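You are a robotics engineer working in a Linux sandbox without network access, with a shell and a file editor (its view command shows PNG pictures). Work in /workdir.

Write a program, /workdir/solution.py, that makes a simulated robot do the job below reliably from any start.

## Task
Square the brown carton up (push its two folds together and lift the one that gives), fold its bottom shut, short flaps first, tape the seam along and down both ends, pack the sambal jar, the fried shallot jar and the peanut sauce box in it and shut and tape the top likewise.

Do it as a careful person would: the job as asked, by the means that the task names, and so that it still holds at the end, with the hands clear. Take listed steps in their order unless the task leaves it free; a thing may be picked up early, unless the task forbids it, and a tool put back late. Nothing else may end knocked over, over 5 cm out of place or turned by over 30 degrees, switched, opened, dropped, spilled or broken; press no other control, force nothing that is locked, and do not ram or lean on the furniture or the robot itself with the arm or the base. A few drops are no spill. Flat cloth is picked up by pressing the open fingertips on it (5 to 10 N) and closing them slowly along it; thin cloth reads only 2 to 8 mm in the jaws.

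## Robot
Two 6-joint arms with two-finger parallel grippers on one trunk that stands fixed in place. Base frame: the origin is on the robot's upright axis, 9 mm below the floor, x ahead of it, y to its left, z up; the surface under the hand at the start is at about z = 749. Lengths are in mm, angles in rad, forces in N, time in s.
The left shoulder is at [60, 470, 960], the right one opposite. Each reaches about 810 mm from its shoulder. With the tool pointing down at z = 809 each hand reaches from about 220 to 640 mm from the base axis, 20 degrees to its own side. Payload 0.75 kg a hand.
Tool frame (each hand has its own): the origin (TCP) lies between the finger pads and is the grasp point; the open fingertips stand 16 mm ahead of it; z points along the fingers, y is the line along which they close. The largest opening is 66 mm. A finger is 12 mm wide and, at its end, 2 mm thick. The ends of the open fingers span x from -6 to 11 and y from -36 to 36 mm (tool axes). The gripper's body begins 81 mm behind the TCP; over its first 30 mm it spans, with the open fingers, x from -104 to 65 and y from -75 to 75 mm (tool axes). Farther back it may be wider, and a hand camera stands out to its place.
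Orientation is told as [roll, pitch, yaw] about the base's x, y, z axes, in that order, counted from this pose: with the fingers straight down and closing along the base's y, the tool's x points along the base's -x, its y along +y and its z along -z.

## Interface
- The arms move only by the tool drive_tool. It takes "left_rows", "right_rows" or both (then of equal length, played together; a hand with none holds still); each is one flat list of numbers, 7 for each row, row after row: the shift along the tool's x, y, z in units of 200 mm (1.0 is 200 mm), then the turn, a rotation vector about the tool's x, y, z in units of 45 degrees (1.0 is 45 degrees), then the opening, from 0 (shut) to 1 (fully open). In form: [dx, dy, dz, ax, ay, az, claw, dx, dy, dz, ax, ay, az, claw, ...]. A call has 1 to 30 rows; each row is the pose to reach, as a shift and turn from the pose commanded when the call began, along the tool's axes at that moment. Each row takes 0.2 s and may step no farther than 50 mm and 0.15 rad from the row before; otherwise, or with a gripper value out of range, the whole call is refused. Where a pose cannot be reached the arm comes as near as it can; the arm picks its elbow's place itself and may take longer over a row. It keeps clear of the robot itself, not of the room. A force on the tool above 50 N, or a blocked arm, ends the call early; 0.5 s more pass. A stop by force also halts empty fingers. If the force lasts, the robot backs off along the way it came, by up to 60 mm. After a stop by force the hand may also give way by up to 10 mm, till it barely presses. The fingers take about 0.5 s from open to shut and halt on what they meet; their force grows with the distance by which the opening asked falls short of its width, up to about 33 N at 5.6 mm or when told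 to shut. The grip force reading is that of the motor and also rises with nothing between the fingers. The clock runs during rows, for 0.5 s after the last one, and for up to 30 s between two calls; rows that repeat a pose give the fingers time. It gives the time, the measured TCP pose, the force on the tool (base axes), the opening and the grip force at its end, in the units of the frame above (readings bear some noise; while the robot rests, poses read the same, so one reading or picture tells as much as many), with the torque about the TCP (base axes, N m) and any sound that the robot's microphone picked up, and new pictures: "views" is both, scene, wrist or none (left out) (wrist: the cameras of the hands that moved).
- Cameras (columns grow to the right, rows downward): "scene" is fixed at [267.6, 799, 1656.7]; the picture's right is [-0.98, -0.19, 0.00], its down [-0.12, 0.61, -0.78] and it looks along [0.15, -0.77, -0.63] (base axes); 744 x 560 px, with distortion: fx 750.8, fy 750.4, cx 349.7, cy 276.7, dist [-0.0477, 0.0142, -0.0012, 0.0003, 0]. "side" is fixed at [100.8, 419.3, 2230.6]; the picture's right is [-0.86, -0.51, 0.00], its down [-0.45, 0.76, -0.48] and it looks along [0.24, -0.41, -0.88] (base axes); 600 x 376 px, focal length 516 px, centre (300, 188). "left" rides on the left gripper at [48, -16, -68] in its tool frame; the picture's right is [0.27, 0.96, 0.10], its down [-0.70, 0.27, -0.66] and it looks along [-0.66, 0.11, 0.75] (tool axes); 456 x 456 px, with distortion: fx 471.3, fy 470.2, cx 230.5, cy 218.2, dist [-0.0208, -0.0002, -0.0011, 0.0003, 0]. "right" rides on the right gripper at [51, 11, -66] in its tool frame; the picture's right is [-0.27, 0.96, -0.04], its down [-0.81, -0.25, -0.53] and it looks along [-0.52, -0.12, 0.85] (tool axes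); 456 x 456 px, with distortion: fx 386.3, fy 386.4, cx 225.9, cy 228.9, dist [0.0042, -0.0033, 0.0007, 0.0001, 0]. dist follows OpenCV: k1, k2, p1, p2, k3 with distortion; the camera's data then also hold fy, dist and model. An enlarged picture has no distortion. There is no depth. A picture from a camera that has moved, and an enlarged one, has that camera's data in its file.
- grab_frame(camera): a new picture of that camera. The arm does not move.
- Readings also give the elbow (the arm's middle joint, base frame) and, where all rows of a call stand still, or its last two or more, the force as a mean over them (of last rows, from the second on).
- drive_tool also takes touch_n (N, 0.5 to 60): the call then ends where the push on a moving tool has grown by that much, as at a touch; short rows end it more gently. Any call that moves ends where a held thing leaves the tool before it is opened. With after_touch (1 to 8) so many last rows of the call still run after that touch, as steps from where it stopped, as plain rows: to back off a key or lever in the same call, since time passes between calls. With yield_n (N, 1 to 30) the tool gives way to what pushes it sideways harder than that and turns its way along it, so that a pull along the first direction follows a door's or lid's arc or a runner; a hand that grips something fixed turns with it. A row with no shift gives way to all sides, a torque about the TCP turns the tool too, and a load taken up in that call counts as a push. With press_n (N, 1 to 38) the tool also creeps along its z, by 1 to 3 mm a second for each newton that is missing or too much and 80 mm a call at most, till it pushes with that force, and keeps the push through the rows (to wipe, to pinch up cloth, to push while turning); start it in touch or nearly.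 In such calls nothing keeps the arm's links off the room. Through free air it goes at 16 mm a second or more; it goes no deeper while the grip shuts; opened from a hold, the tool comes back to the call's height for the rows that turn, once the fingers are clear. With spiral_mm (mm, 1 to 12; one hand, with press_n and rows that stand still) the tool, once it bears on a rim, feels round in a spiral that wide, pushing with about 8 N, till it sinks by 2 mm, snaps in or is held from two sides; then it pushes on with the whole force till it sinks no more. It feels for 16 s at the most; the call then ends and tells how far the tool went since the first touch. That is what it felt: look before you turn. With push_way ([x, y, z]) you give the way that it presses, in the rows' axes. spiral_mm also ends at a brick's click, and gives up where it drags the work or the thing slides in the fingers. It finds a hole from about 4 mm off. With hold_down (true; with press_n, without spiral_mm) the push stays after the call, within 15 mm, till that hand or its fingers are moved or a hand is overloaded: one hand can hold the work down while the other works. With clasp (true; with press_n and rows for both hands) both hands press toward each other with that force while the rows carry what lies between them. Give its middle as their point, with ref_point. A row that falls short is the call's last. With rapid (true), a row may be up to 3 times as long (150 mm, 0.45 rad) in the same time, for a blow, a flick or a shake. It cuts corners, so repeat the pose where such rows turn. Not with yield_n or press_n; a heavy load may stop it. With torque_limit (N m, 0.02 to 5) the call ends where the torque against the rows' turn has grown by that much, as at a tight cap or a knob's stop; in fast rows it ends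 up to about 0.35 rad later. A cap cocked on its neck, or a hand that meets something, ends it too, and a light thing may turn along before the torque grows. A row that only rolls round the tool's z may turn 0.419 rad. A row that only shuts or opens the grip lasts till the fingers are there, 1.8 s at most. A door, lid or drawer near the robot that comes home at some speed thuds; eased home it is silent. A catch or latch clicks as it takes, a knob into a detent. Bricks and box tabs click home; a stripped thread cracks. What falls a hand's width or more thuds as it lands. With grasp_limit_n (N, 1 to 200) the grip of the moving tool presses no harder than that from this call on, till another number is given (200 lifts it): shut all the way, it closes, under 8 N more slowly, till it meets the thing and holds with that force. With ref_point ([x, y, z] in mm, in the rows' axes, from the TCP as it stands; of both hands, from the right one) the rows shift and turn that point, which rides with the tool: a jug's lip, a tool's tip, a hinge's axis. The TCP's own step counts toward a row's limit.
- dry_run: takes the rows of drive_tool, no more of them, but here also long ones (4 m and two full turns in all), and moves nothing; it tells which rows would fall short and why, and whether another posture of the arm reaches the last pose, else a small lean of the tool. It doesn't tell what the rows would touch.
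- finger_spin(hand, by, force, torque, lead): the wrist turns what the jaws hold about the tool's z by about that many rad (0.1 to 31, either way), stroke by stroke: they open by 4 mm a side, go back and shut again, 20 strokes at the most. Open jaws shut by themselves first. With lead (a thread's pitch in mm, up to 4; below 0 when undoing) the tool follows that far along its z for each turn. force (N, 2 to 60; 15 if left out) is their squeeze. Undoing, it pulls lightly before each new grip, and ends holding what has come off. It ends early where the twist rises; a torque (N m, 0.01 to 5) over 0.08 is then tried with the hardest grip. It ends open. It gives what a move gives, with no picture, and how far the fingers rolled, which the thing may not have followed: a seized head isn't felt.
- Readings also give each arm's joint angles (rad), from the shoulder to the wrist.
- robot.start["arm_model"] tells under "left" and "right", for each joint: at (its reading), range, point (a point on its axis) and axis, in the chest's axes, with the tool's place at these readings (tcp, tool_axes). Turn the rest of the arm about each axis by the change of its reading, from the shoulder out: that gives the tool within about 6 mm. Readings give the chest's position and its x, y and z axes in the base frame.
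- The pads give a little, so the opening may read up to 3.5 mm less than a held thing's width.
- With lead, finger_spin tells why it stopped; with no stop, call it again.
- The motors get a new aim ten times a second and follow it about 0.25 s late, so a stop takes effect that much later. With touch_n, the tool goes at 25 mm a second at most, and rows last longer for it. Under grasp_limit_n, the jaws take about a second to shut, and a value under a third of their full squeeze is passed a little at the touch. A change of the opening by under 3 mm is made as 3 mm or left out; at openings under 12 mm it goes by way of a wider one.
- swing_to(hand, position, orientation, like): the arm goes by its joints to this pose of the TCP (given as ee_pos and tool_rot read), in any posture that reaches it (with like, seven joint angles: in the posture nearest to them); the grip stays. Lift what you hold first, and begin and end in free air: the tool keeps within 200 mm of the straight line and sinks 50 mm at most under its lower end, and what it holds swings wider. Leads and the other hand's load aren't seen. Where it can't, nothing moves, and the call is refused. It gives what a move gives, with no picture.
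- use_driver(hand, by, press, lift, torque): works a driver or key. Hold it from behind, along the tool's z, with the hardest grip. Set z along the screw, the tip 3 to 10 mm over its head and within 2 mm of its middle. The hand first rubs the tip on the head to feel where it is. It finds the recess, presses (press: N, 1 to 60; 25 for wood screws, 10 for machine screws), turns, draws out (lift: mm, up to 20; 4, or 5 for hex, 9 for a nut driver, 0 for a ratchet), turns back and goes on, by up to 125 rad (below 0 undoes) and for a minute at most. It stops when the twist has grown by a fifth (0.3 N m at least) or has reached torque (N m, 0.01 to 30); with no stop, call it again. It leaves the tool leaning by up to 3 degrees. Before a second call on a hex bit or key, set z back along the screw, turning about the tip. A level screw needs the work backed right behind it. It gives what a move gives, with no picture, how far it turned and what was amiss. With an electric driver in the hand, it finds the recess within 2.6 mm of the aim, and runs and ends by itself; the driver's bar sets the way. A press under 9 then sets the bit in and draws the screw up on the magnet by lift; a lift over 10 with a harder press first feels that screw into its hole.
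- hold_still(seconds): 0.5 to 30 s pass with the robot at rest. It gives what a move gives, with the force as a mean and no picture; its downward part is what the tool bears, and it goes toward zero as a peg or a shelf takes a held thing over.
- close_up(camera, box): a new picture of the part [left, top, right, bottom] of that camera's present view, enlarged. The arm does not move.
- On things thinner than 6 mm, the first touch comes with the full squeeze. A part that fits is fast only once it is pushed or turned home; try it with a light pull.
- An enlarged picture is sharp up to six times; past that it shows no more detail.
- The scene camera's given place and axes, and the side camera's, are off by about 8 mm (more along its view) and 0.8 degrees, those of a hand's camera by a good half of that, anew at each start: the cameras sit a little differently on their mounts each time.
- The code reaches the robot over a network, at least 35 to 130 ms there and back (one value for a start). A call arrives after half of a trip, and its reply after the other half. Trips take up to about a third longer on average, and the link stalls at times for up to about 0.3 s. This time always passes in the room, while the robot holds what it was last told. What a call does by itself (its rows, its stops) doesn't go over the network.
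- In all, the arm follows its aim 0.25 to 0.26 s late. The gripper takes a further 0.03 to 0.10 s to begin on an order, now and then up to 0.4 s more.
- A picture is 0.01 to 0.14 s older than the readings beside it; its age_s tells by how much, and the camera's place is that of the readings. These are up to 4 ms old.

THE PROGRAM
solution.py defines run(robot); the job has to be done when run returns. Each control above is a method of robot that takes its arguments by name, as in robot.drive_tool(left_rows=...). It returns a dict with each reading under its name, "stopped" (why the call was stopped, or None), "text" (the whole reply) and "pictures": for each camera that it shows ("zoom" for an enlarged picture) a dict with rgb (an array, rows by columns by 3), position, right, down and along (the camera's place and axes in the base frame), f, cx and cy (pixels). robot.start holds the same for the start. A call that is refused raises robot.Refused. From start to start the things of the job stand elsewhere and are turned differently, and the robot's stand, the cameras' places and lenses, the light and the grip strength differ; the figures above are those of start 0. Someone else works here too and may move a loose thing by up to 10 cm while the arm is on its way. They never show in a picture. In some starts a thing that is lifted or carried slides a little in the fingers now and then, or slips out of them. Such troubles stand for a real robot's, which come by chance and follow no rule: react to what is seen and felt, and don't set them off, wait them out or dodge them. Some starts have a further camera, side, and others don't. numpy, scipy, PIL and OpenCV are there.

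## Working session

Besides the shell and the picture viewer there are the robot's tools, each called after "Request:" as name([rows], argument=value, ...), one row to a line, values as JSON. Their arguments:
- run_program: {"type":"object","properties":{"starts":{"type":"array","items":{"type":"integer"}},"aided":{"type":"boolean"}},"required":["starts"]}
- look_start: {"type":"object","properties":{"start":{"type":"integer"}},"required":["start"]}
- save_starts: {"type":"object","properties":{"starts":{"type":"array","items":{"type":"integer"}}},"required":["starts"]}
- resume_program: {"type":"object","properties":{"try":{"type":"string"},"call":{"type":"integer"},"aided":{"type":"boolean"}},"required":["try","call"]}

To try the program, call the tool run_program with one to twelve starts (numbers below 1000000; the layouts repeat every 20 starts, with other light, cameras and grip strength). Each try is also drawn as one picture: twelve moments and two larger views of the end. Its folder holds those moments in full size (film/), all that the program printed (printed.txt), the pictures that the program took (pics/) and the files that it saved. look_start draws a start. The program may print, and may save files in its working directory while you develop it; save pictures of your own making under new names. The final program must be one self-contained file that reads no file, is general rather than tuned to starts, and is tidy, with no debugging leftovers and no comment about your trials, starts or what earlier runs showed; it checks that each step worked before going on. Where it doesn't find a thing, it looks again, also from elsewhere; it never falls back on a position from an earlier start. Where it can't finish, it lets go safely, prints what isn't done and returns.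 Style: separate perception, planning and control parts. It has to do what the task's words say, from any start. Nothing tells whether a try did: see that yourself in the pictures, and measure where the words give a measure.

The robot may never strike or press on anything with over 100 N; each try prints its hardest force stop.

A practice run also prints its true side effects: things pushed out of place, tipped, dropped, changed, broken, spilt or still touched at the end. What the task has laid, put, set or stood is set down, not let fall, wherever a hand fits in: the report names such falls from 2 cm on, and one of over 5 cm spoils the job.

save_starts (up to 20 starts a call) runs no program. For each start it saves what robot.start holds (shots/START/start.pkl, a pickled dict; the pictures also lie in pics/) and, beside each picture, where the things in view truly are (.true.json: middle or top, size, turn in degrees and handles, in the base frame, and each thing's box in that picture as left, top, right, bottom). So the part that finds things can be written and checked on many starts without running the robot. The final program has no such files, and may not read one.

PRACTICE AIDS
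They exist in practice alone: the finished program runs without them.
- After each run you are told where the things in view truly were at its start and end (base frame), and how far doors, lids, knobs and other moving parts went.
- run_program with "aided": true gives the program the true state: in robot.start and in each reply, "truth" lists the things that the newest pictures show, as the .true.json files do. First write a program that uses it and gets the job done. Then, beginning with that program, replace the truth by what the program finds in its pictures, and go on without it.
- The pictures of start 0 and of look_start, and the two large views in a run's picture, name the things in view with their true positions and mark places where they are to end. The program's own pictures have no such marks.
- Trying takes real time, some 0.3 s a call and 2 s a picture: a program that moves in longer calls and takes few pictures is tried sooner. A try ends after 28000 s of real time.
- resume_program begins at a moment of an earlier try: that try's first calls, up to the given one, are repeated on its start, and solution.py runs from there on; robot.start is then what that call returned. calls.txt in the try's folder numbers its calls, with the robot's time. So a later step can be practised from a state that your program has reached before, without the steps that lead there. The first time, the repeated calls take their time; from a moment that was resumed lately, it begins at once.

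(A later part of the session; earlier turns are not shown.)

View /workdir/tmp/a.png

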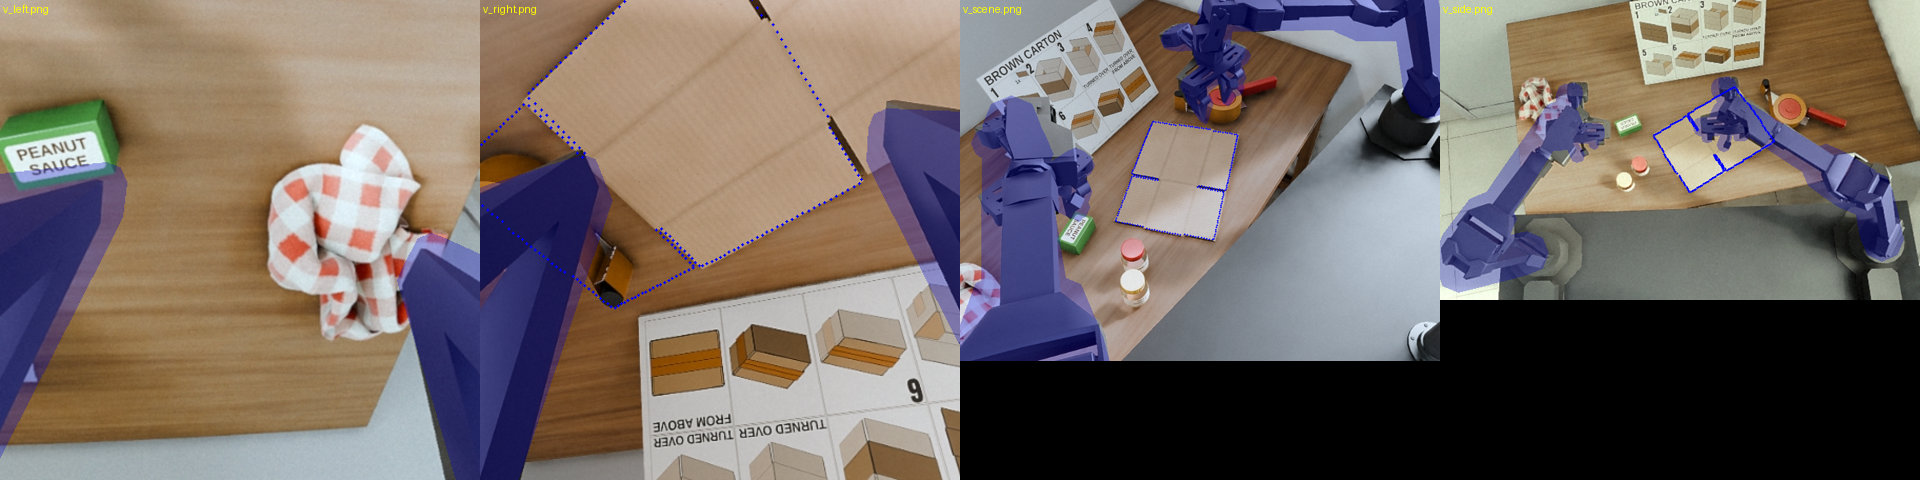

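```bash
cd /workdir && cat mk.sh && wc -l src/*.py exp/*.py && cat src/a_geometry.py src/b_kinematics.py
```

```text
#!/bin/bash
cat "$@" > /workdir/solution.py && python3 -m py_compile /workdir/solution.py
  149 src/a_geometry.py
  165 src/b_kinematics.py
  138 src/base0.py
  163 src/c_control.py
  241 src/d_vision.py
   41 src/dev.py
  113 src/e_calib.py
  131 src/g_route.py
   24 src/vis0.py
   27 exp/e1.py
   33 exp/e2.py
   10 exp/e3.py
   23 exp/e4.py
 1258 total
import itertools
from dataclasses import dataclass, field, replace

import cv2
import numpy as np
from scipy.spatial.transform import Rotation

# ======================================================================================
# Geometry. Lengths are in mm, angles in rad, poses are 4 x 4 matrices in the base frame.
# ======================================================================================

X, Y, UP = np.eye(3)
HANDS = ("left", "right")
OTHER = {"left": "right", "right": "left"}
rad, deg = np.radians, np.degrees


class Trouble(Exception):
    """A step cannot be planned or did not work."""


def vec(*values):
    return np.array(values, float)


def norm(v):
    return np.linalg.norm(v, axis=-1)


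def unit(v):
    v = np.asarray(v, float)
    return v / np.maximum(norm(v), 1e-12)[..., None]


def wrap(angle, period=2 * np.pi):
    return (angle + period / 2) % period - period / 2


def heading(v):
    return np.arctan2(v[1], v[0])


def along(yaw):
    return vec(np.cos(yaw), np.sin(yaw), 0)


def level(v):
    return np.asarray(v, float) * [1, 1, 0]


def expm(rotvec):
    return cv2.Rodrigues(np.asarray(rotvec, float))[0]


def logm(R):
    return Rotation.from_matrix(R).as_rotvec()


def frame(R=np.eye(3), p=(0, 0, 0)):
    T = np.eye(4)
    T[:3, :3], T[:3, 3] = R, p
    return T


def shift(*p):
    return frame(p=np.ravel(p))


def spin(axis, angle):
    """Turn about coordinate axis 0, 1 or 2; an array of angles gives an array of poses."""
    T = np.zeros(np.shape(angle) + (4, 4))
    i, j = (axis + 1) % 3, (axis + 2) % 3
    T[..., axis, axis] = T[..., 3, 3] = 1
    T[..., i, i] = T[..., j, j] = np.cos(angle)
    T[..., j, i] = np.sin(angle)
    T[..., i, j] = -T[..., j, i]
    return T


def planar(x, y, z, yaw):
    return shift(x, y, z) @ spin(2, yaw)


def nudge(v):
    """Pose from three shifts and a rotation vector."""
    return frame(expm(v[3:6]), v[:3])


def about(point, rotvec):
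    R = expm(rotvec)
    return frame(R, point - R @ point)


def inv(T):
    return frame(T[:3, :3].T, -T[:3, :3].T @ T[:3, 3])


def apply(T, points):
    return np.asarray(points, float) @ T[:3, :3].T + T[:3, 3]


def gap(A, B):
    """Distance and angle between two poses."""
    cos = (np.einsum("...ij,...ij", A[..., :3, :3], B[..., :3, :3]) - 1) / 2
    return norm(A[..., :3, 3] - B[..., :3, 3]), np.arccos(np.clip(cos, -1, 1))


def blend(A, B, t):
    R = A[:3, :3] @ expm(t * logm(A[:3, :3].T @ B[:3, :3]))
    return frame(R, (1 - t) * A[:3, 3] + t * B[:3, 3])


def aim(z, x=None, y=None):
    """Axes with this z, and with x or y as near as can be to the direction given."""
    z = unit(z)
    x = unit(np.cross(y, z) if x is None else x - z * (x @ z))
    return np.c_[x, np.cross(z, x), z]


def lean(toward, angle):
    """The direction straight down, swung by an angle toward a level direction."""
    return unit(level(toward)) * np.sin(angle) - UP * np.cos(angle)


CORNERS = np.array(list(itertools.product((-1., 1.), repeat=3)))


@dataclass
class Box:
    pose: np.ndarray
    half: np.ndarray

    @classmethod
    def spanning(cls, low, high, pose=np.eye(4)):
        low, high = np.asarray(low, float), np.asarray(high, float)
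        return cls(pose @ shift((low + high) / 2), np.abs(high - low) / 2)

    def corners(self):
        return apply(self.pose, CORNERS * self.half)

    def distance(self, points):
        out = np.abs((points - self.pose[:3, 3]) @ self.pose[:3, :3]) - self.half
        return norm(np.maximum(out, 0)) + np.minimum(out.max(-1), 0)


def beads(a, b, count):
    """A row of spheres (x, y, z, radius) from one to another."""
    return np.linspace(a, b, count)


# ======================================================================================
# Kinematics
# ======================================================================================

TOOL_DOWN = np.diag([-1., 1., -1.])
FINGERTIP = 16.
OPENING = 66.


def tips_at(point, R):
    """Tool pose that puts the point between the fingertips at a place."""
    return frame(R, point - FINGERTIP * R[:, 2])


class Arm:
    """One arm's geometry: as its motors tell it, and as it truly is once calibrated."""

    UPPER = vec(60, 0, 300)
    FORE, HAND = 300., 200.
    # Expected size of each error: joint zeros, base shift and turn, camera mount shift and
    # turn, link lengths, link skews.
    ERROR_SCALE = np.r_[.04, .012, .012, .08, .04, .06, 3, 3, 3, .008, .008, .004,
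                        4, 4, 4, .008, .008, .001, 1, 1, .003, .003, .005, .003]
    # Lag of each joint behind its command in degrees: friction, its growth for each N m of
    # load, and the sag for each N m.
    FRICTION = rad([.25, .22, .42, .15, .15, .4])
    LOAD_FRICTION = rad([0, .062, 0, 0, 0, 0])
    SAG = rad([0, .17, .16, .65, .65, 3.])

    def __init__(self, hand, start):
        model = start["arm_model"][hand]
        self.hand = hand
        self.shoulder = vec(*start["chest position"]) + model["point"][1]
        self.sign = vec(-1, 1, 1, -1, 1, -1) if hand == "left" else np.ones(6)
        self.low, self.high = np.delete(model["range"], 2, 0).T
        self.camera_place = apply(inv(self.read_pose(start)), start["pictures"][hand]["position"])
        self.set_error(np.zeros(len(self.ERROR_SCALE)))
        self.ideal = self.fixed

    def set_error(self, e):
        self.error = e
        self.mount = nudge(e[12:18])
        self.fixed = [shift(self.shoulder) @ nudge(e[6:12]),
                      spin(0, e[20]),
                      shift(self.UPPER + e[18] * UP) @ spin(0, e[21]) @ spin(1, -np.pi / 2),
                      spin(2, e[22]) @ shift(self.FORE + e[19], 0, 0),
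                      spin(2, e[23]),
                      shift(self.HAND, 0, 0) @ spin(1, np.pi / 2)]

    def read_pose(self, reading):
        R = Rotation.from_euler("xyz", reading[self.hand + "_tool_rot"]).as_matrix()
        return frame(R @ TOOL_DOWN, reading[self.hand + "_ee_pos"])

    def read_joints(self, reading):
        return self.ideal_joints(self.read_pose(reading), np.delete(reading[self.hand + "_joint angles"], 2) * self.sign)

    def ideal_joints(self, read_pose, rough):
        """Joint readings refined by the pose reading, which bears less noise."""
        fine = self._joints(shift(-self.shoulder) @ read_pose, rough)
        return fine if fine is not None and np.abs(fine - rough).max() < .012 else rough

    def links(self, q, ideal=False):
        """Frames of the six links, the tool's last, for one set of joint readings or many."""
        q = np.asarray(q) + (0 if ideal else self.error[:6])
        T, frames = np.eye(4), []
        for i, (fixed, axis) in enumerate(zip(self.ideal if ideal else self.fixed, (2, 1, 1, 0, 1, 2))):
            T = T @ fixed @ spin(axis, q[..., i])
            frames.append(T)
        return frames

    def tool(self, q, ideal=False):
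        return self.links(q, ideal)[-1]

    def _joints(self, T, near):
        wrist = T[:3, 3] - self.HAND * T[:3, 2]
        out, upper = np.hypot(*wrist[:2]), norm(self.UPPER)
        cos = (wrist @ wrist - upper ** 2 - self.FORE ** 2) / (2 * upper * self.FORE)
        if abs(cos) > 1:
            return None
        bend, crank = np.arccos(cos), np.arctan2(self.UPPER[0], self.UPPER[2])
        slope = np.arctan2(out, wrist[2]) - np.arctan2(self.FORE * np.sin(bend), upper + self.FORE * cos)
        M = (spin(2, heading(wrist)) @ spin(1, slope + bend - np.pi / 2))[:3, :3].T @ T[:3, :3]
        q = vec(heading(wrist), slope - crank, bend + crank, np.arctan2(M[1, 2], -M[2, 2]),
                np.arccos(np.clip(M[0, 2], -1, 1)), np.arctan2(M[0, 1], -M[0, 0]))
        if near is None:
            return q
        flipped = q * [1, 1, 1, 1, -1, 1] + [0, 0, 0, np.pi, 0, np.pi]
        return near + min(wrap(q - near), wrap(flipped - near), key=lambda d: np.abs(d).sum())

    def joints(self, T, near=None):
        """Joint readings at which the tool truly has this pose, or None."""
        zero, wish, base = self.error[:6], T, inv(self.fixed[0])
        for _ in range(2):
            q = self._joints(base @ wish, None if near is None else near + zero)
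            if q is None:
                return None
            near = q - zero
            wish = T @ inv(self.tool(near)) @ wish
        return near if self.leeway(near) > 0 else None

    def leeway(self, q):
        """How far (rad) a posture is from the joints' ends, a stretched arm and a straight wrist."""
        ends = np.minimum(q - self.low, self.high - q).min(-1) - .02
        return np.minimum(ends, np.minimum(q[..., 2] - .36, np.abs(q[..., 4]) - .1))

    def unfolded(self, q):
        """Whether the hand stays well away from its own arm's base and upper arm."""
        frames = self.links(q)
        hand = frames[5][..., :3, 3] - 60 * frames[5][..., :3, 2]
        column = [self.shoulder - 90 * UP, self.shoulder, (self.shoulder + frames[2][..., :3, 3]) / 2]
        return np.min([norm(hand - point) for point in column], 0) > 175

    def follow(self, q, poses, step=8.):
        """Joint path from a posture along straight lines through these poses, or None."""
        path, here = [q], self.tool(q)
        for there in poses:
            distance, angle = gap(here, there)
            count = int(max(distance, angle * 150) / step) + 1
            for i in range(1, count + 1):
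                q = self.joints(blend(here, there, i / count), path[-1])
                if q is None or np.abs(q - path[-1]).max() > .2 + step / 40:
                    return None
                path.append(q)
            here = there

    def weight_torque(self, q, load=(0., (0, 0, 0))):
        """Torque (N m) that the arm's weight and a load (kg, place on the tool) put on each joint."""
        frames = self.links(q)
        parts = [(1, .8, .65 * self.UPPER), (2, .8, (self.FORE / 2, 0, 0)), (5, .85, (0, 0, -110)), (5, *load)]
        torque = np.zeros(6)
        for link, mass, place in parts:
            place = apply(frames[link], place)
            for i, axis in enumerate((2, 1, 1, 0, 1, 2)[:link + 1]):
                lever, pivot = place - frames[i][:3, 3], frames[i][:3, axis]
                torque[i] += 9.81e-3 * mass * (lever[0] * pivot[1] - lever[1] * pivot[0])
        return torque

    def parts(self, opening):
        """The arm's convex parts, each as its link and its spheres."""
        parts = [(1, beads((0, 0, 0, 55), (0, 0, 300, 40), 7)),
                 (2, beads((-30, 0, 0, 55), (50, 0, 0, 52), 3)),
                 (2, beads((80, 0, 0, 32), (300, 0, 0, 30), 9)),
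                 (4, beads((25, 0, 5, 28), (60, 0, 12, 31), 3)),
                 (5, beads((-12, 0, -140, 30), (-12, 0, -115, 30), 2)),
                 (5, np.r_[beads((-50, 0, -125, 14), (-62, 0, -125, 14), 2),
                           *[beads((-78, y, -122, 19), (-98, y, -113, 18), 2) for y in (-11, 11)]]),
                 (5, np.r_[*[beads((x, -64, -86, 14), (x, 64, -86, 14), 11) for x in (-8, 8)]]),
                 (5, beads((22, 0, -88, 10), (*(self.camera_place + [3, 0, -11]), 15), 3))]
        for side in (-1, 1):
            y = side * opening / 2
            parts.append((5, np.r_[*[np.r_[beads((4 * e, y + 1.5 * side, 14, 2), (13 * e, y + 14 * side, -36, 9), 9),
                                           beads((18 * e, y + 16 * side, -50, 10), (10 * e, y + 16 * side, -66, 10), 2)]
                                     for e in (-1, 1)]]))
        return parts

    def spheres(self, q, opening, held=None):
        """Centres (for each posture) and radii of spheres that cover the arm and what it holds."""
        frames = self.links(np.atleast_2d(q))
        parts = self.parts(opening) + ([] if held is None else [(5, held)])
        centres = [s[:, :3] @ frames[link][:, :3, :3].transpose(0, 2, 1) + frames[link][:, None, :3, 3]
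                   for link, s in parts]
        return np.concatenate(centres, 1), np.concatenate([s[:, 3] for _, s in parts])
```

```bash
cd /workdir && cat src/c_control.py src/d_vision.py
```

```text
# ======================================================================================
# Control
# ======================================================================================

class Stopped(Trouble):
    """The robot ended a move by itself."""


@dataclass
class Drive:
    """What one arm has been told."""
    goal: np.ndarray                 # the joint readings wished for
    sent: np.ndarray                 # the pose last commanded
    claw: float = 1.
    way: np.ndarray = field(default_factory=lambda: np.zeros(6))     # each joint's last direction
    trim: np.ndarray = field(default_factory=lambda: np.zeros(6))    # learned from its lag
    load: tuple = (0., (0, 0, 0))
    held: np.ndarray = None          # spheres that cover what it holds, in the tool's frame


class Rig:
    """Drives both arms along joint paths, making up for their friction and sag."""

    ROW_TIME, MAX_ROWS = .2, 30

    def __init__(self, robot):
        self.robot = robot
        self.reading = robot.start
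        self.arms = {h: Arm(h, robot.start) for h in HANDS}
        self.drives = {h: Drive(self.joints(h), self.arms[h].read_pose(self.reading), self.opening(h) / OPENING)
                       for h in HANDS}

    def joints(self, hand):
        return self.arms[hand].read_joints(self.reading)

    def tool(self, hand):
        return self.arms[hand].tool(self.joints(hand))

    def tips(self, hand):
        return apply(self.tool(hand), FINGERTIP * UP)

    def goal(self, hand):
        return self.arms[hand].tool(self.drives[hand].goal)

    def opening(self, hand):
        return float(np.clip(self.reading[hand + "_opening"], 0, OPENING))

    def wait(self, seconds):
        self.reading = self.robot.hold_still(seconds=seconds)

    def _command(self, hand, q):
        """The pose to command so that the joints come to read q."""
        arm, drive = self.arms[hand], self.drives[hand]
        step = q - drive.goal
        drive.way = np.clip(drive.way + step / .002, -1, 1)
        drive.trim = drive.trim * np.exp(-np.abs(step).max() / .6)
        drive.goal = q
        torque = arm.weight_torque(q, drive.load)
        ahead = drive.way * (arm.FRICTION + arm.LOAD_FRICTION * np.abs(torque)) - arm.SAG * torque + drive.trim
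        return arm.tool(np.clip(q + ahead, arm.low + .003, arm.high - .003), ideal=True)

    def _send(self, rows, **options):
        """Play rows of (pose, claw) for each hand, splitting steps and calls that are too long."""
        played = {h: [(self.drives[h].sent, None)] for h in rows}
        for row in zip(*rows.values()):
            last = [played[h][-1][0] for h in rows]
            parts = 1 + int(max(max(np.divide(gap(a, b), (48, .145))) for a, (b, _) in zip(last, row)))
            for hand, a, (b, claw) in zip(rows, last, row):
                played[hand] += [(blend(a, b, (i + 1) / parts), claw) for i in range(parts)]
        count = len(next(iter(played.values()))) - 1
        for chunk in np.array_split(np.arange(1, count + 1), -(-count // self.MAX_ROWS)):
            arguments = {}
            for hand in rows:
                back, flat = inv(self.drives[hand].sent), []
                for pose, claw in (played[hand][i] for i in chunk):
                    step = back @ pose
                    flat += [*(step[:3, 3] / 200), *(logm(step[:3, :3]) / rad(45)), claw]
                    self.drives[hand].sent, self.drives[hand].claw = pose, claw
                arguments[hand + "_rows"] = [float(v) for v in flat]
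            self.reading = self.robot.drive_tool(**arguments, **options)
            short = [line for line in self.reading["text"].splitlines() if "out of reach" in line]
            if self.reading["stopped"] or short:
                for hand in rows:
                    self._restart(hand, known=bool(self.reading["stopped"]))
                raise Stopped(self.reading["stopped"] or short[0])

    def _restart(self, hand, known):
        """Go on from where an arm has come to rest after a move that did not end as told."""
        arm, drive = self.arms[hand], self.drives[hand]
        drive.goal, drive.sent = self.joints(hand), arm.read_pose(self.reading)
        drive.way, drive.trim = np.zeros(6), np.zeros(6)
        if not known:
            drive.sent = self._command(hand, drive.goal)
            try:
                self.reading = self.robot.swing_to(
                    hand=hand, position=drive.sent[:3, 3].tolist(), like=self.reading[hand + "_joint angles"],
                    orientation=Rotation.from_matrix(drive.sent[:3, :3] @ TOOL_DOWN).as_euler("xyz").tolist())
            except self.robot.Refused:
                pass

    def play(self, paths, speed=150., **options):
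        """Move along joint paths (of equal length if both hands move), starting and ending gently."""
        effort = 0
        for hand, path in paths.items():
            poses = self.arms[hand].tool(path)
            distance, angle = gap(poses[:-1], poses[1:])
            turn = np.maximum(angle, .6 * np.abs(np.diff(path, axis=0)).max(1))
            effort = np.maximum(effort, np.maximum(distance / speed, turn / min(.65, speed / 180)))
        clock = np.r_[0, np.cumsum(effort + 1e-6)]
        count = int(np.ceil(clock[-1] / self.ROW_TIME)) + 2
        pace = np.minimum(np.minimum(np.arange(1, count + 1), np.arange(count, 0, -1)), 3)
        times = np.cumsum(pace) / pace.sum() * clock[-1]
        rows = {}
        for hand, path in paths.items():
            samples = np.array([np.interp(times, clock, column) for column in np.transpose(path)]).T
            rows[hand] = [(self._command(hand, q), self.drives[hand].claw) for q in samples]
        self._send(rows, **options)

    def lines(self, ways):
        """Joint paths of equal length that take each hand straight through its poses."""
        legs = {h: [self.drives[h].goal[None]] for h in ways}
        for poses in zip(*ways.values(), strict=True):
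            found = [self.arms[h].follow(legs[h][-1][-1], [pose]) for h, pose in zip(ways, poses)]
            for hand, path in zip(ways, found):
                if path is None:
                    raise Trouble(f"a way of the {hand} hand is out of its reach")
            share = np.linspace(0, 1, max(map(len, found)))[1:]
            for hand, path in zip(ways, found):
                legs[hand].append(np.array([np.interp(share, np.linspace(0, 1, len(path)), c) for c in path.T]).T)
        return {h: np.concatenate(leg) for h, leg in legs.items()}

    def move(self, ways, speed=100., settle=False, **options):
        """Take each hand straight to a pose, or through a list of poses."""
        self.play(self.lines({h: w if isinstance(w, list) else [w] for h, w in ways.items()}), speed, **options)
        if settle:
            self.settle(*ways)

    def move_by(self, hand, step, speed=100., **options):
        self.move({hand: shift(step) @ self.goal(hand)}, speed, **options)

    def settle(self, *hands, within=1.2):
        """In free air, work off what the joints still lag."""
        for _ in range(4):
            rows = {}
            for hand in hands:
                drive = self.drives[hand]
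                distance, angle = gap(self.tool(hand), self.goal(hand))
                if max(distance, 150 * angle) > within:
                    lag = drive.goal - self.joints(hand)
                    off = np.abs(lag) > .0012
                    drive.trim = np.clip(drive.trim + .85 * lag * off, -.05, .05)
                    drive.way = np.where(off, np.sign(lag), drive.way)
                    rows[hand] = [(self._command(hand, drive.goal), drive.claw)] * 2
            if not rows:
                return
            self._send(rows)

    def grip(self, hand, opening, force=200, rows=6):
        """Set the fingers to an opening (mm), or shut them with a force; gives the opening reached."""
        self._send({hand: [(self.drives[hand].sent, opening / OPENING)] * rows}, grasp_limit_n=force)
        return self.opening(hand)


# ======================================================================================
# Perception: pictures, edges and model fitting
# ======================================================================================

COLOUR_AXES = np.array([[.33, .33, .33], [1.2, -1.2, 0], [.6, .6, -1.2]], np.float32)


def camera_pose(picture):
    U, _, V = np.linalg.svd(np.c_[picture["right"], picture["down"], picture["along"]])
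    return frame(U @ V, picture["position"])


def sample(image, pixels, mode=cv2.INTER_LINEAR):
    """An image's values at pixels given in an array of any shape; zero outside it."""
    flat = np.asarray(pixels, np.float32).reshape(-1, 2)
    grid = np.resize(flat, (len(flat) // 1024 + 1, 1024, 2))
    values = cv2.remap(image, grid, None, mode).reshape((-1,) + image.shape[2:])
    return values[:len(flat)].reshape(np.shape(pixels)[:-1] + image.shape[2:])


class View:
    """A picture with its camera's lens and pose, and a mask of what the robot leaves clear."""

    def __init__(self, picture, camera, joints=None):
        self.camera, self.joints = camera, joints
        self.rgb = np.ascontiguousarray(picture["rgb"])
        self.focal = vec(picture["f"], picture.get("fy", picture["f"]))
        self.centre = vec(picture["cx"], picture["cy"]) - .5
        self.dist = np.array(picture.get("dist", np.zeros(5)), float)
        self.told = self.pose = camera_pose(picture)
        self.colour = cv2.GaussianBlur(self.rgb.astype(np.float32) @ COLOUR_AXES.T, (0, 0), .6)
        self.set_clear(np.ones(self.rgb.shape[:2], np.uint8))

    def set_clear(self, clear):
        self.room = cv2.distanceTransform(np.pad(clear, 1), cv2.DIST_L2, 3)[1:-1, 1:-1].copy()

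    @property
    def eye(self):
        return self.pose[:3, 3]

    def depth(self, points):
        return (points - self.eye) @ self.pose[:3, 2]

    def pixel_size(self, points):
        return np.maximum(self.depth(points), 1) / self.focal[0]

    def project(self, points):
        d = (points - self.eye) @ self.pose[:3, :3]
        x, y = np.moveaxis(d[..., :2] / np.maximum(d[..., 2:], 1), -1, 0)
        k1, k2, p1, p2, _ = self.dist
        r = x * x + y * y
        near, grow = r < 1, 1 + k1 * np.minimum(r, 1) + k2 * np.minimum(r, 1) ** 2
        return self.centre + self.focal * np.stack([x * grow + near * (2 * p1 * x * y + p2 * (r + 2 * x * x)),
                                                    y * grow + near * (2 * p2 * x * y + p1 * (r + 2 * y * y))], -1)

    def rays(self, pixels):
        flat = (np.reshape(pixels, (-1, 1, 2)) - self.centre) / self.focal
        flat = cv2.undistortPoints(flat, np.eye(3), self.dist).reshape(-1, 2)
        return unit(np.c_[flat, np.ones(len(flat))] @ self.pose[:3, :3].T).reshape(np.shape(pixels)[:-1] + (3,))

    def on_level(self, pixels, z):
        rays = self.rays(pixels)
        return self.eye + rays * (z - self.eye[2]) / np.minimum(rays[..., 2:], -1e-3)

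    def shows(self, points, margin=2.):
        return (sample(self.room, self.project(points)) > margin) & (self.depth(points) > 20)

    def outline(self, points, tangents):
        """Pixels of edge points, and unit normals of the edges there."""
        pixels = self.project(points)
        return pixels, unit(self.project(points + tangents) - pixels)[..., ::-1] * [1, -1]

    def cover(self, mask, centres, radii):
        """Blank in a mask the hull of some spheres."""
        front = self.depth(centres) > 12
        if front.any():
            ring = np.array([self.pose[:3, :3] @ along(a) for a in np.arange(8) * np.pi / 4])
            pixels = self.project(centres[front, None] + radii[front, None, None] * ring).reshape(-1, 2)
            cv2.fillConvexPoly(mask, cv2.convexHull(np.clip(pixels, -8000, 8000).astype(np.int32)), 0)


class Cameras:
    """Takes pictures and gives them their calibrated poses."""

    def __init__(self, rig, start):
        self.rig = rig
        pictures = start["pictures"]
        self.wide = {name: View(pictures[name], name) for name in ("scene", "side") if name in pictures}
        self.fix = {name: np.zeros(6) for name in self.wide}
        self.lens = {h: View(pictures[h], h) for h in HANDS}
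        self.on_tool = {h: inv(rig.arms[h].read_pose(start)) @ self.lens[h].told for h in HANDS}

    def mount(self, hand):
        told, error = self.on_tool[hand], self.rig.arms[hand].mount
        return frame(error[:3, :3] @ told[:3, :3], told[:3, 3] + error[:3, 3])

    def place(self, view):
        """Set a view's pose by the calibration as it stands."""
        if view.camera in HANDS:
            view.pose = self.rig.arms[view.camera].tool(view.joints) @ self.mount(view.camera)
        else:
            view.pose = view.told @ nudge(self.fix[view.camera])
        return view

    def _view(self, picture, camera, margin):
        view = View(picture, camera)
        if camera in HANDS:
            view.joints = self.rig.arms[camera].ideal_joints(view.told @ inv(self.on_tool[camera]),
                                                             self.rig.joints(camera))
        return self.mask_robot(self.place(view), margin)

    def mask_robot(self, view, margin=2.):
        clear = np.ones(view.rgb.shape[:2], np.uint8)
        for hand, arm in self.rig.arms.items():
            frames = arm.links(self.rig.joints(hand))
            parts = arm.parts(self.rig.opening(hand))
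            for link, spheres in parts[-2:] if hand == view.camera else parts:
                view.cover(clear, apply(frames[link], spheres[:, :3]), spheres[:, 3] + margin)
        view.set_clear(clear)
        return view

    def take(self, camera, margin=2.):
        return self._view(self.rig.robot.grab_frame(camera=camera)["pictures"][camera], camera, margin)

    def enlarge(self, camera, point, radius):
        """An enlarged picture of a fixed camera round a point."""
        wide = self.place(self.wide[camera])
        size = vec(*wide.rgb.shape[1::-1])
        half = size / size[1] * np.clip(radius / wide.pixel_size(point), size[1] / 12, size[1] / 2)
        middle = np.clip(wide.project(point), half, size - half)
        box = [int(v) for v in (*(middle - half), *(middle + half))]
        return self._view(self.rig.robot.close_up(camera=camera, box=box)["pictures"]["zoom"], camera, 3.)


def solve(residuals, start, scale, softness, mean=None, rounds=2, trust=.5):
    """Robust least squares with a prior (mean, scale) on the unknowns; gives them and their spread."""
    mean = start if mean is None else mean
    z, eye = (start - mean) / scale, np.eye(len(start))
    for _ in range(rounds):
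        r = residuals(mean + z * scale)
        J = np.array([(residuals(mean + (z + 1e-3 * e) * scale) - r) / 1e-3 for e in eye]).T
        step = 0 * z
        for _ in range(12):
            weight = trust / (1 + ((r + J @ step) / softness) ** 2)
            H = J.T @ (J * weight[:, None]) + eye
            step = np.linalg.solve(H, -J.T @ (weight * r) - z)
        z = z + step
    residuals(mean + z * scale)
    return mean + z * scale, np.sqrt(np.diag(np.linalg.inv(H))) * scale


class Edges:
    """The picture's edges that lie nearest to a model's edge points, within a reach (pixels).

    With innermost, the first strong edge from the model's inside outward is taken instead.
    """

    def __init__(self, view, points, tangents, reach, visible=True, innermost=False, weakest=2.5):
        self.view = view
        pixels, normals = view.outline(points, tangents)
        self.shown = view.shows(points, reach + 1) & visible
        pixels, normals = pixels[self.shown], normals[self.shown]
        offsets = np.arange(-reach - 1, reach + 1.01, .5)
        across = pixels[:, None] + offsets[:, None] * normals[:, None]
        profile = np.mean([sample(view.colour, across + t * normals[:, None, ::-1] * [1, -1], cv2.INTER_CUBIC)
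                           for t in (-3, -1.5, 0, 1.5, 3)], 0)
        slope = norm(profile[:, 2:] - profile[:, :-2])
        before, here, after, offsets = slope[:, :-2], slope[:, 1:-1], slope[:, 2:], offsets[2:-2]
        floor = np.maximum(weakest, (.4 if innermost else .15) * here.max(1, keepdims=True))
        peak = (here >= before) & (here > after) & (here > floor)
        best = (peak if innermost else peak * np.sqrt(here) * np.exp(-2 * (offsets / reach) ** 2)).argmax(1)
        a, b, c = (v[np.arange(len(best)), best] for v in (before, here, after))
        offset = offsets[best] + .25 * (a - c) / np.minimum(a - 2 * b + c, -1e-6)
        found = peak.any(1)
        self.index = np.flatnonzero(self.shown)[found]
        self.normals = normals[found]
        self.pixels = (pixels + normals * offset[:, None])[found]

    def misses(self, points):
        return ((self.view.project(points[self.index]) - self.pixels) * self.normals).sum(1)

    def hits(self, points, within=1.):
        return int((np.abs(self.misses(points)) < within).sum())


class Plan:
    """A level grid of square cells, into which views are redrawn as seen from above."""

    def __init__(self, middle, half, cell):
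        self.cell = cell
        xs, ys = (np.arange(-h, h, cell) for h in half)
        self.points = np.stack(np.broadcast_arrays(xs[None], ys[:, None], 0.), -1) + middle

    def draw(self, view, image):
        return sample(image, view.project(self.points))

    def edge_field(self, view, blur):
        """Edge directions (as doubled angles, of length up to one) in the cells."""
        soften = np.clip(.4 * self.cell / view.pixel_size(self.points.mean((0, 1))), .5, 4)
        colour = np.log(view.rgb.astype(np.float32) + 25) @ COLOUR_AXES.T
        colour = self.draw(view, cv2.GaussianBlur(colour, (0, 0), soften))
        turned = ((cv2.Sobel(colour, -1, 1, 0) + 1j * cv2.Sobel(colour, -1, 0, 1)) ** 2).sum(2) / 16
        size = np.abs(turned) + 1e-9
        shown = cv2.erode(view.shows(self.points).astype(np.uint8), np.ones((3, 3)))
        turned = turned / size * np.clip((np.sqrt(size) - .02) / .08, 0, 1) * shown
        return cv2.GaussianBlur(np.dstack([turned.real, turned.imag]).astype(np.float32), (0, 0), blur / self.cell)

    def match(self, image, pattern, yaws, scales=(1.,)):
        """Best (score, pose, scale) of a pattern: a function of yaw that gives points and their weights."""
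        best = (-np.inf, None, None)
        for yaw, scale in itertools.product(yaws, scales):
            points, weights = pattern(yaw)
            cells = np.round(points[:, :2] * scale / self.cell).astype(int)
            half = np.abs(cells).max(0)
            kernel = np.zeros((2 * half[1] + 1, 2 * half[0] + 1, image.shape[2]), np.float32)
            np.add.at(kernel, (cells[:, 1] + half[1], cells[:, 0] + half[0]), weights)
            score = sum(cv2.filter2D(image[..., c], -1, kernel[..., c], borderType=cv2.BORDER_CONSTANT)
                        for c in range(image.shape[2]))
            row, column = np.unravel_index(score.argmax(), score.shape)
            if score[row, column] / len(points) > best[0]:
                best = (score[row, column] / len(points), planar(*self.points[row, column], yaw), scale)
        return best


def segments(lines, spacing):
    """Points and tangents along straight lines."""
    points, tangents = [], []
    for a, b in np.asarray(lines, float):
        count = max(1, int(norm(b - a) / spacing))
        points.append(a + (b - a) * ((np.arange(count) + .5) / count)[:, None])
        tangents.append(np.tile(unit(b - a), (count, 1)))
    return np.concatenate(points), np.concatenate(tangents)


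def edge_pattern(points, tangents):
    def pattern(yaw):
        doubled = 2 * (np.arctan2(tangents[:, 1], tangents[:, 0]) + yaw + np.pi / 2)
        return apply(spin(2, yaw), points), np.c_[np.cos(doubled), np.sin(doubled)]
    return pattern
```

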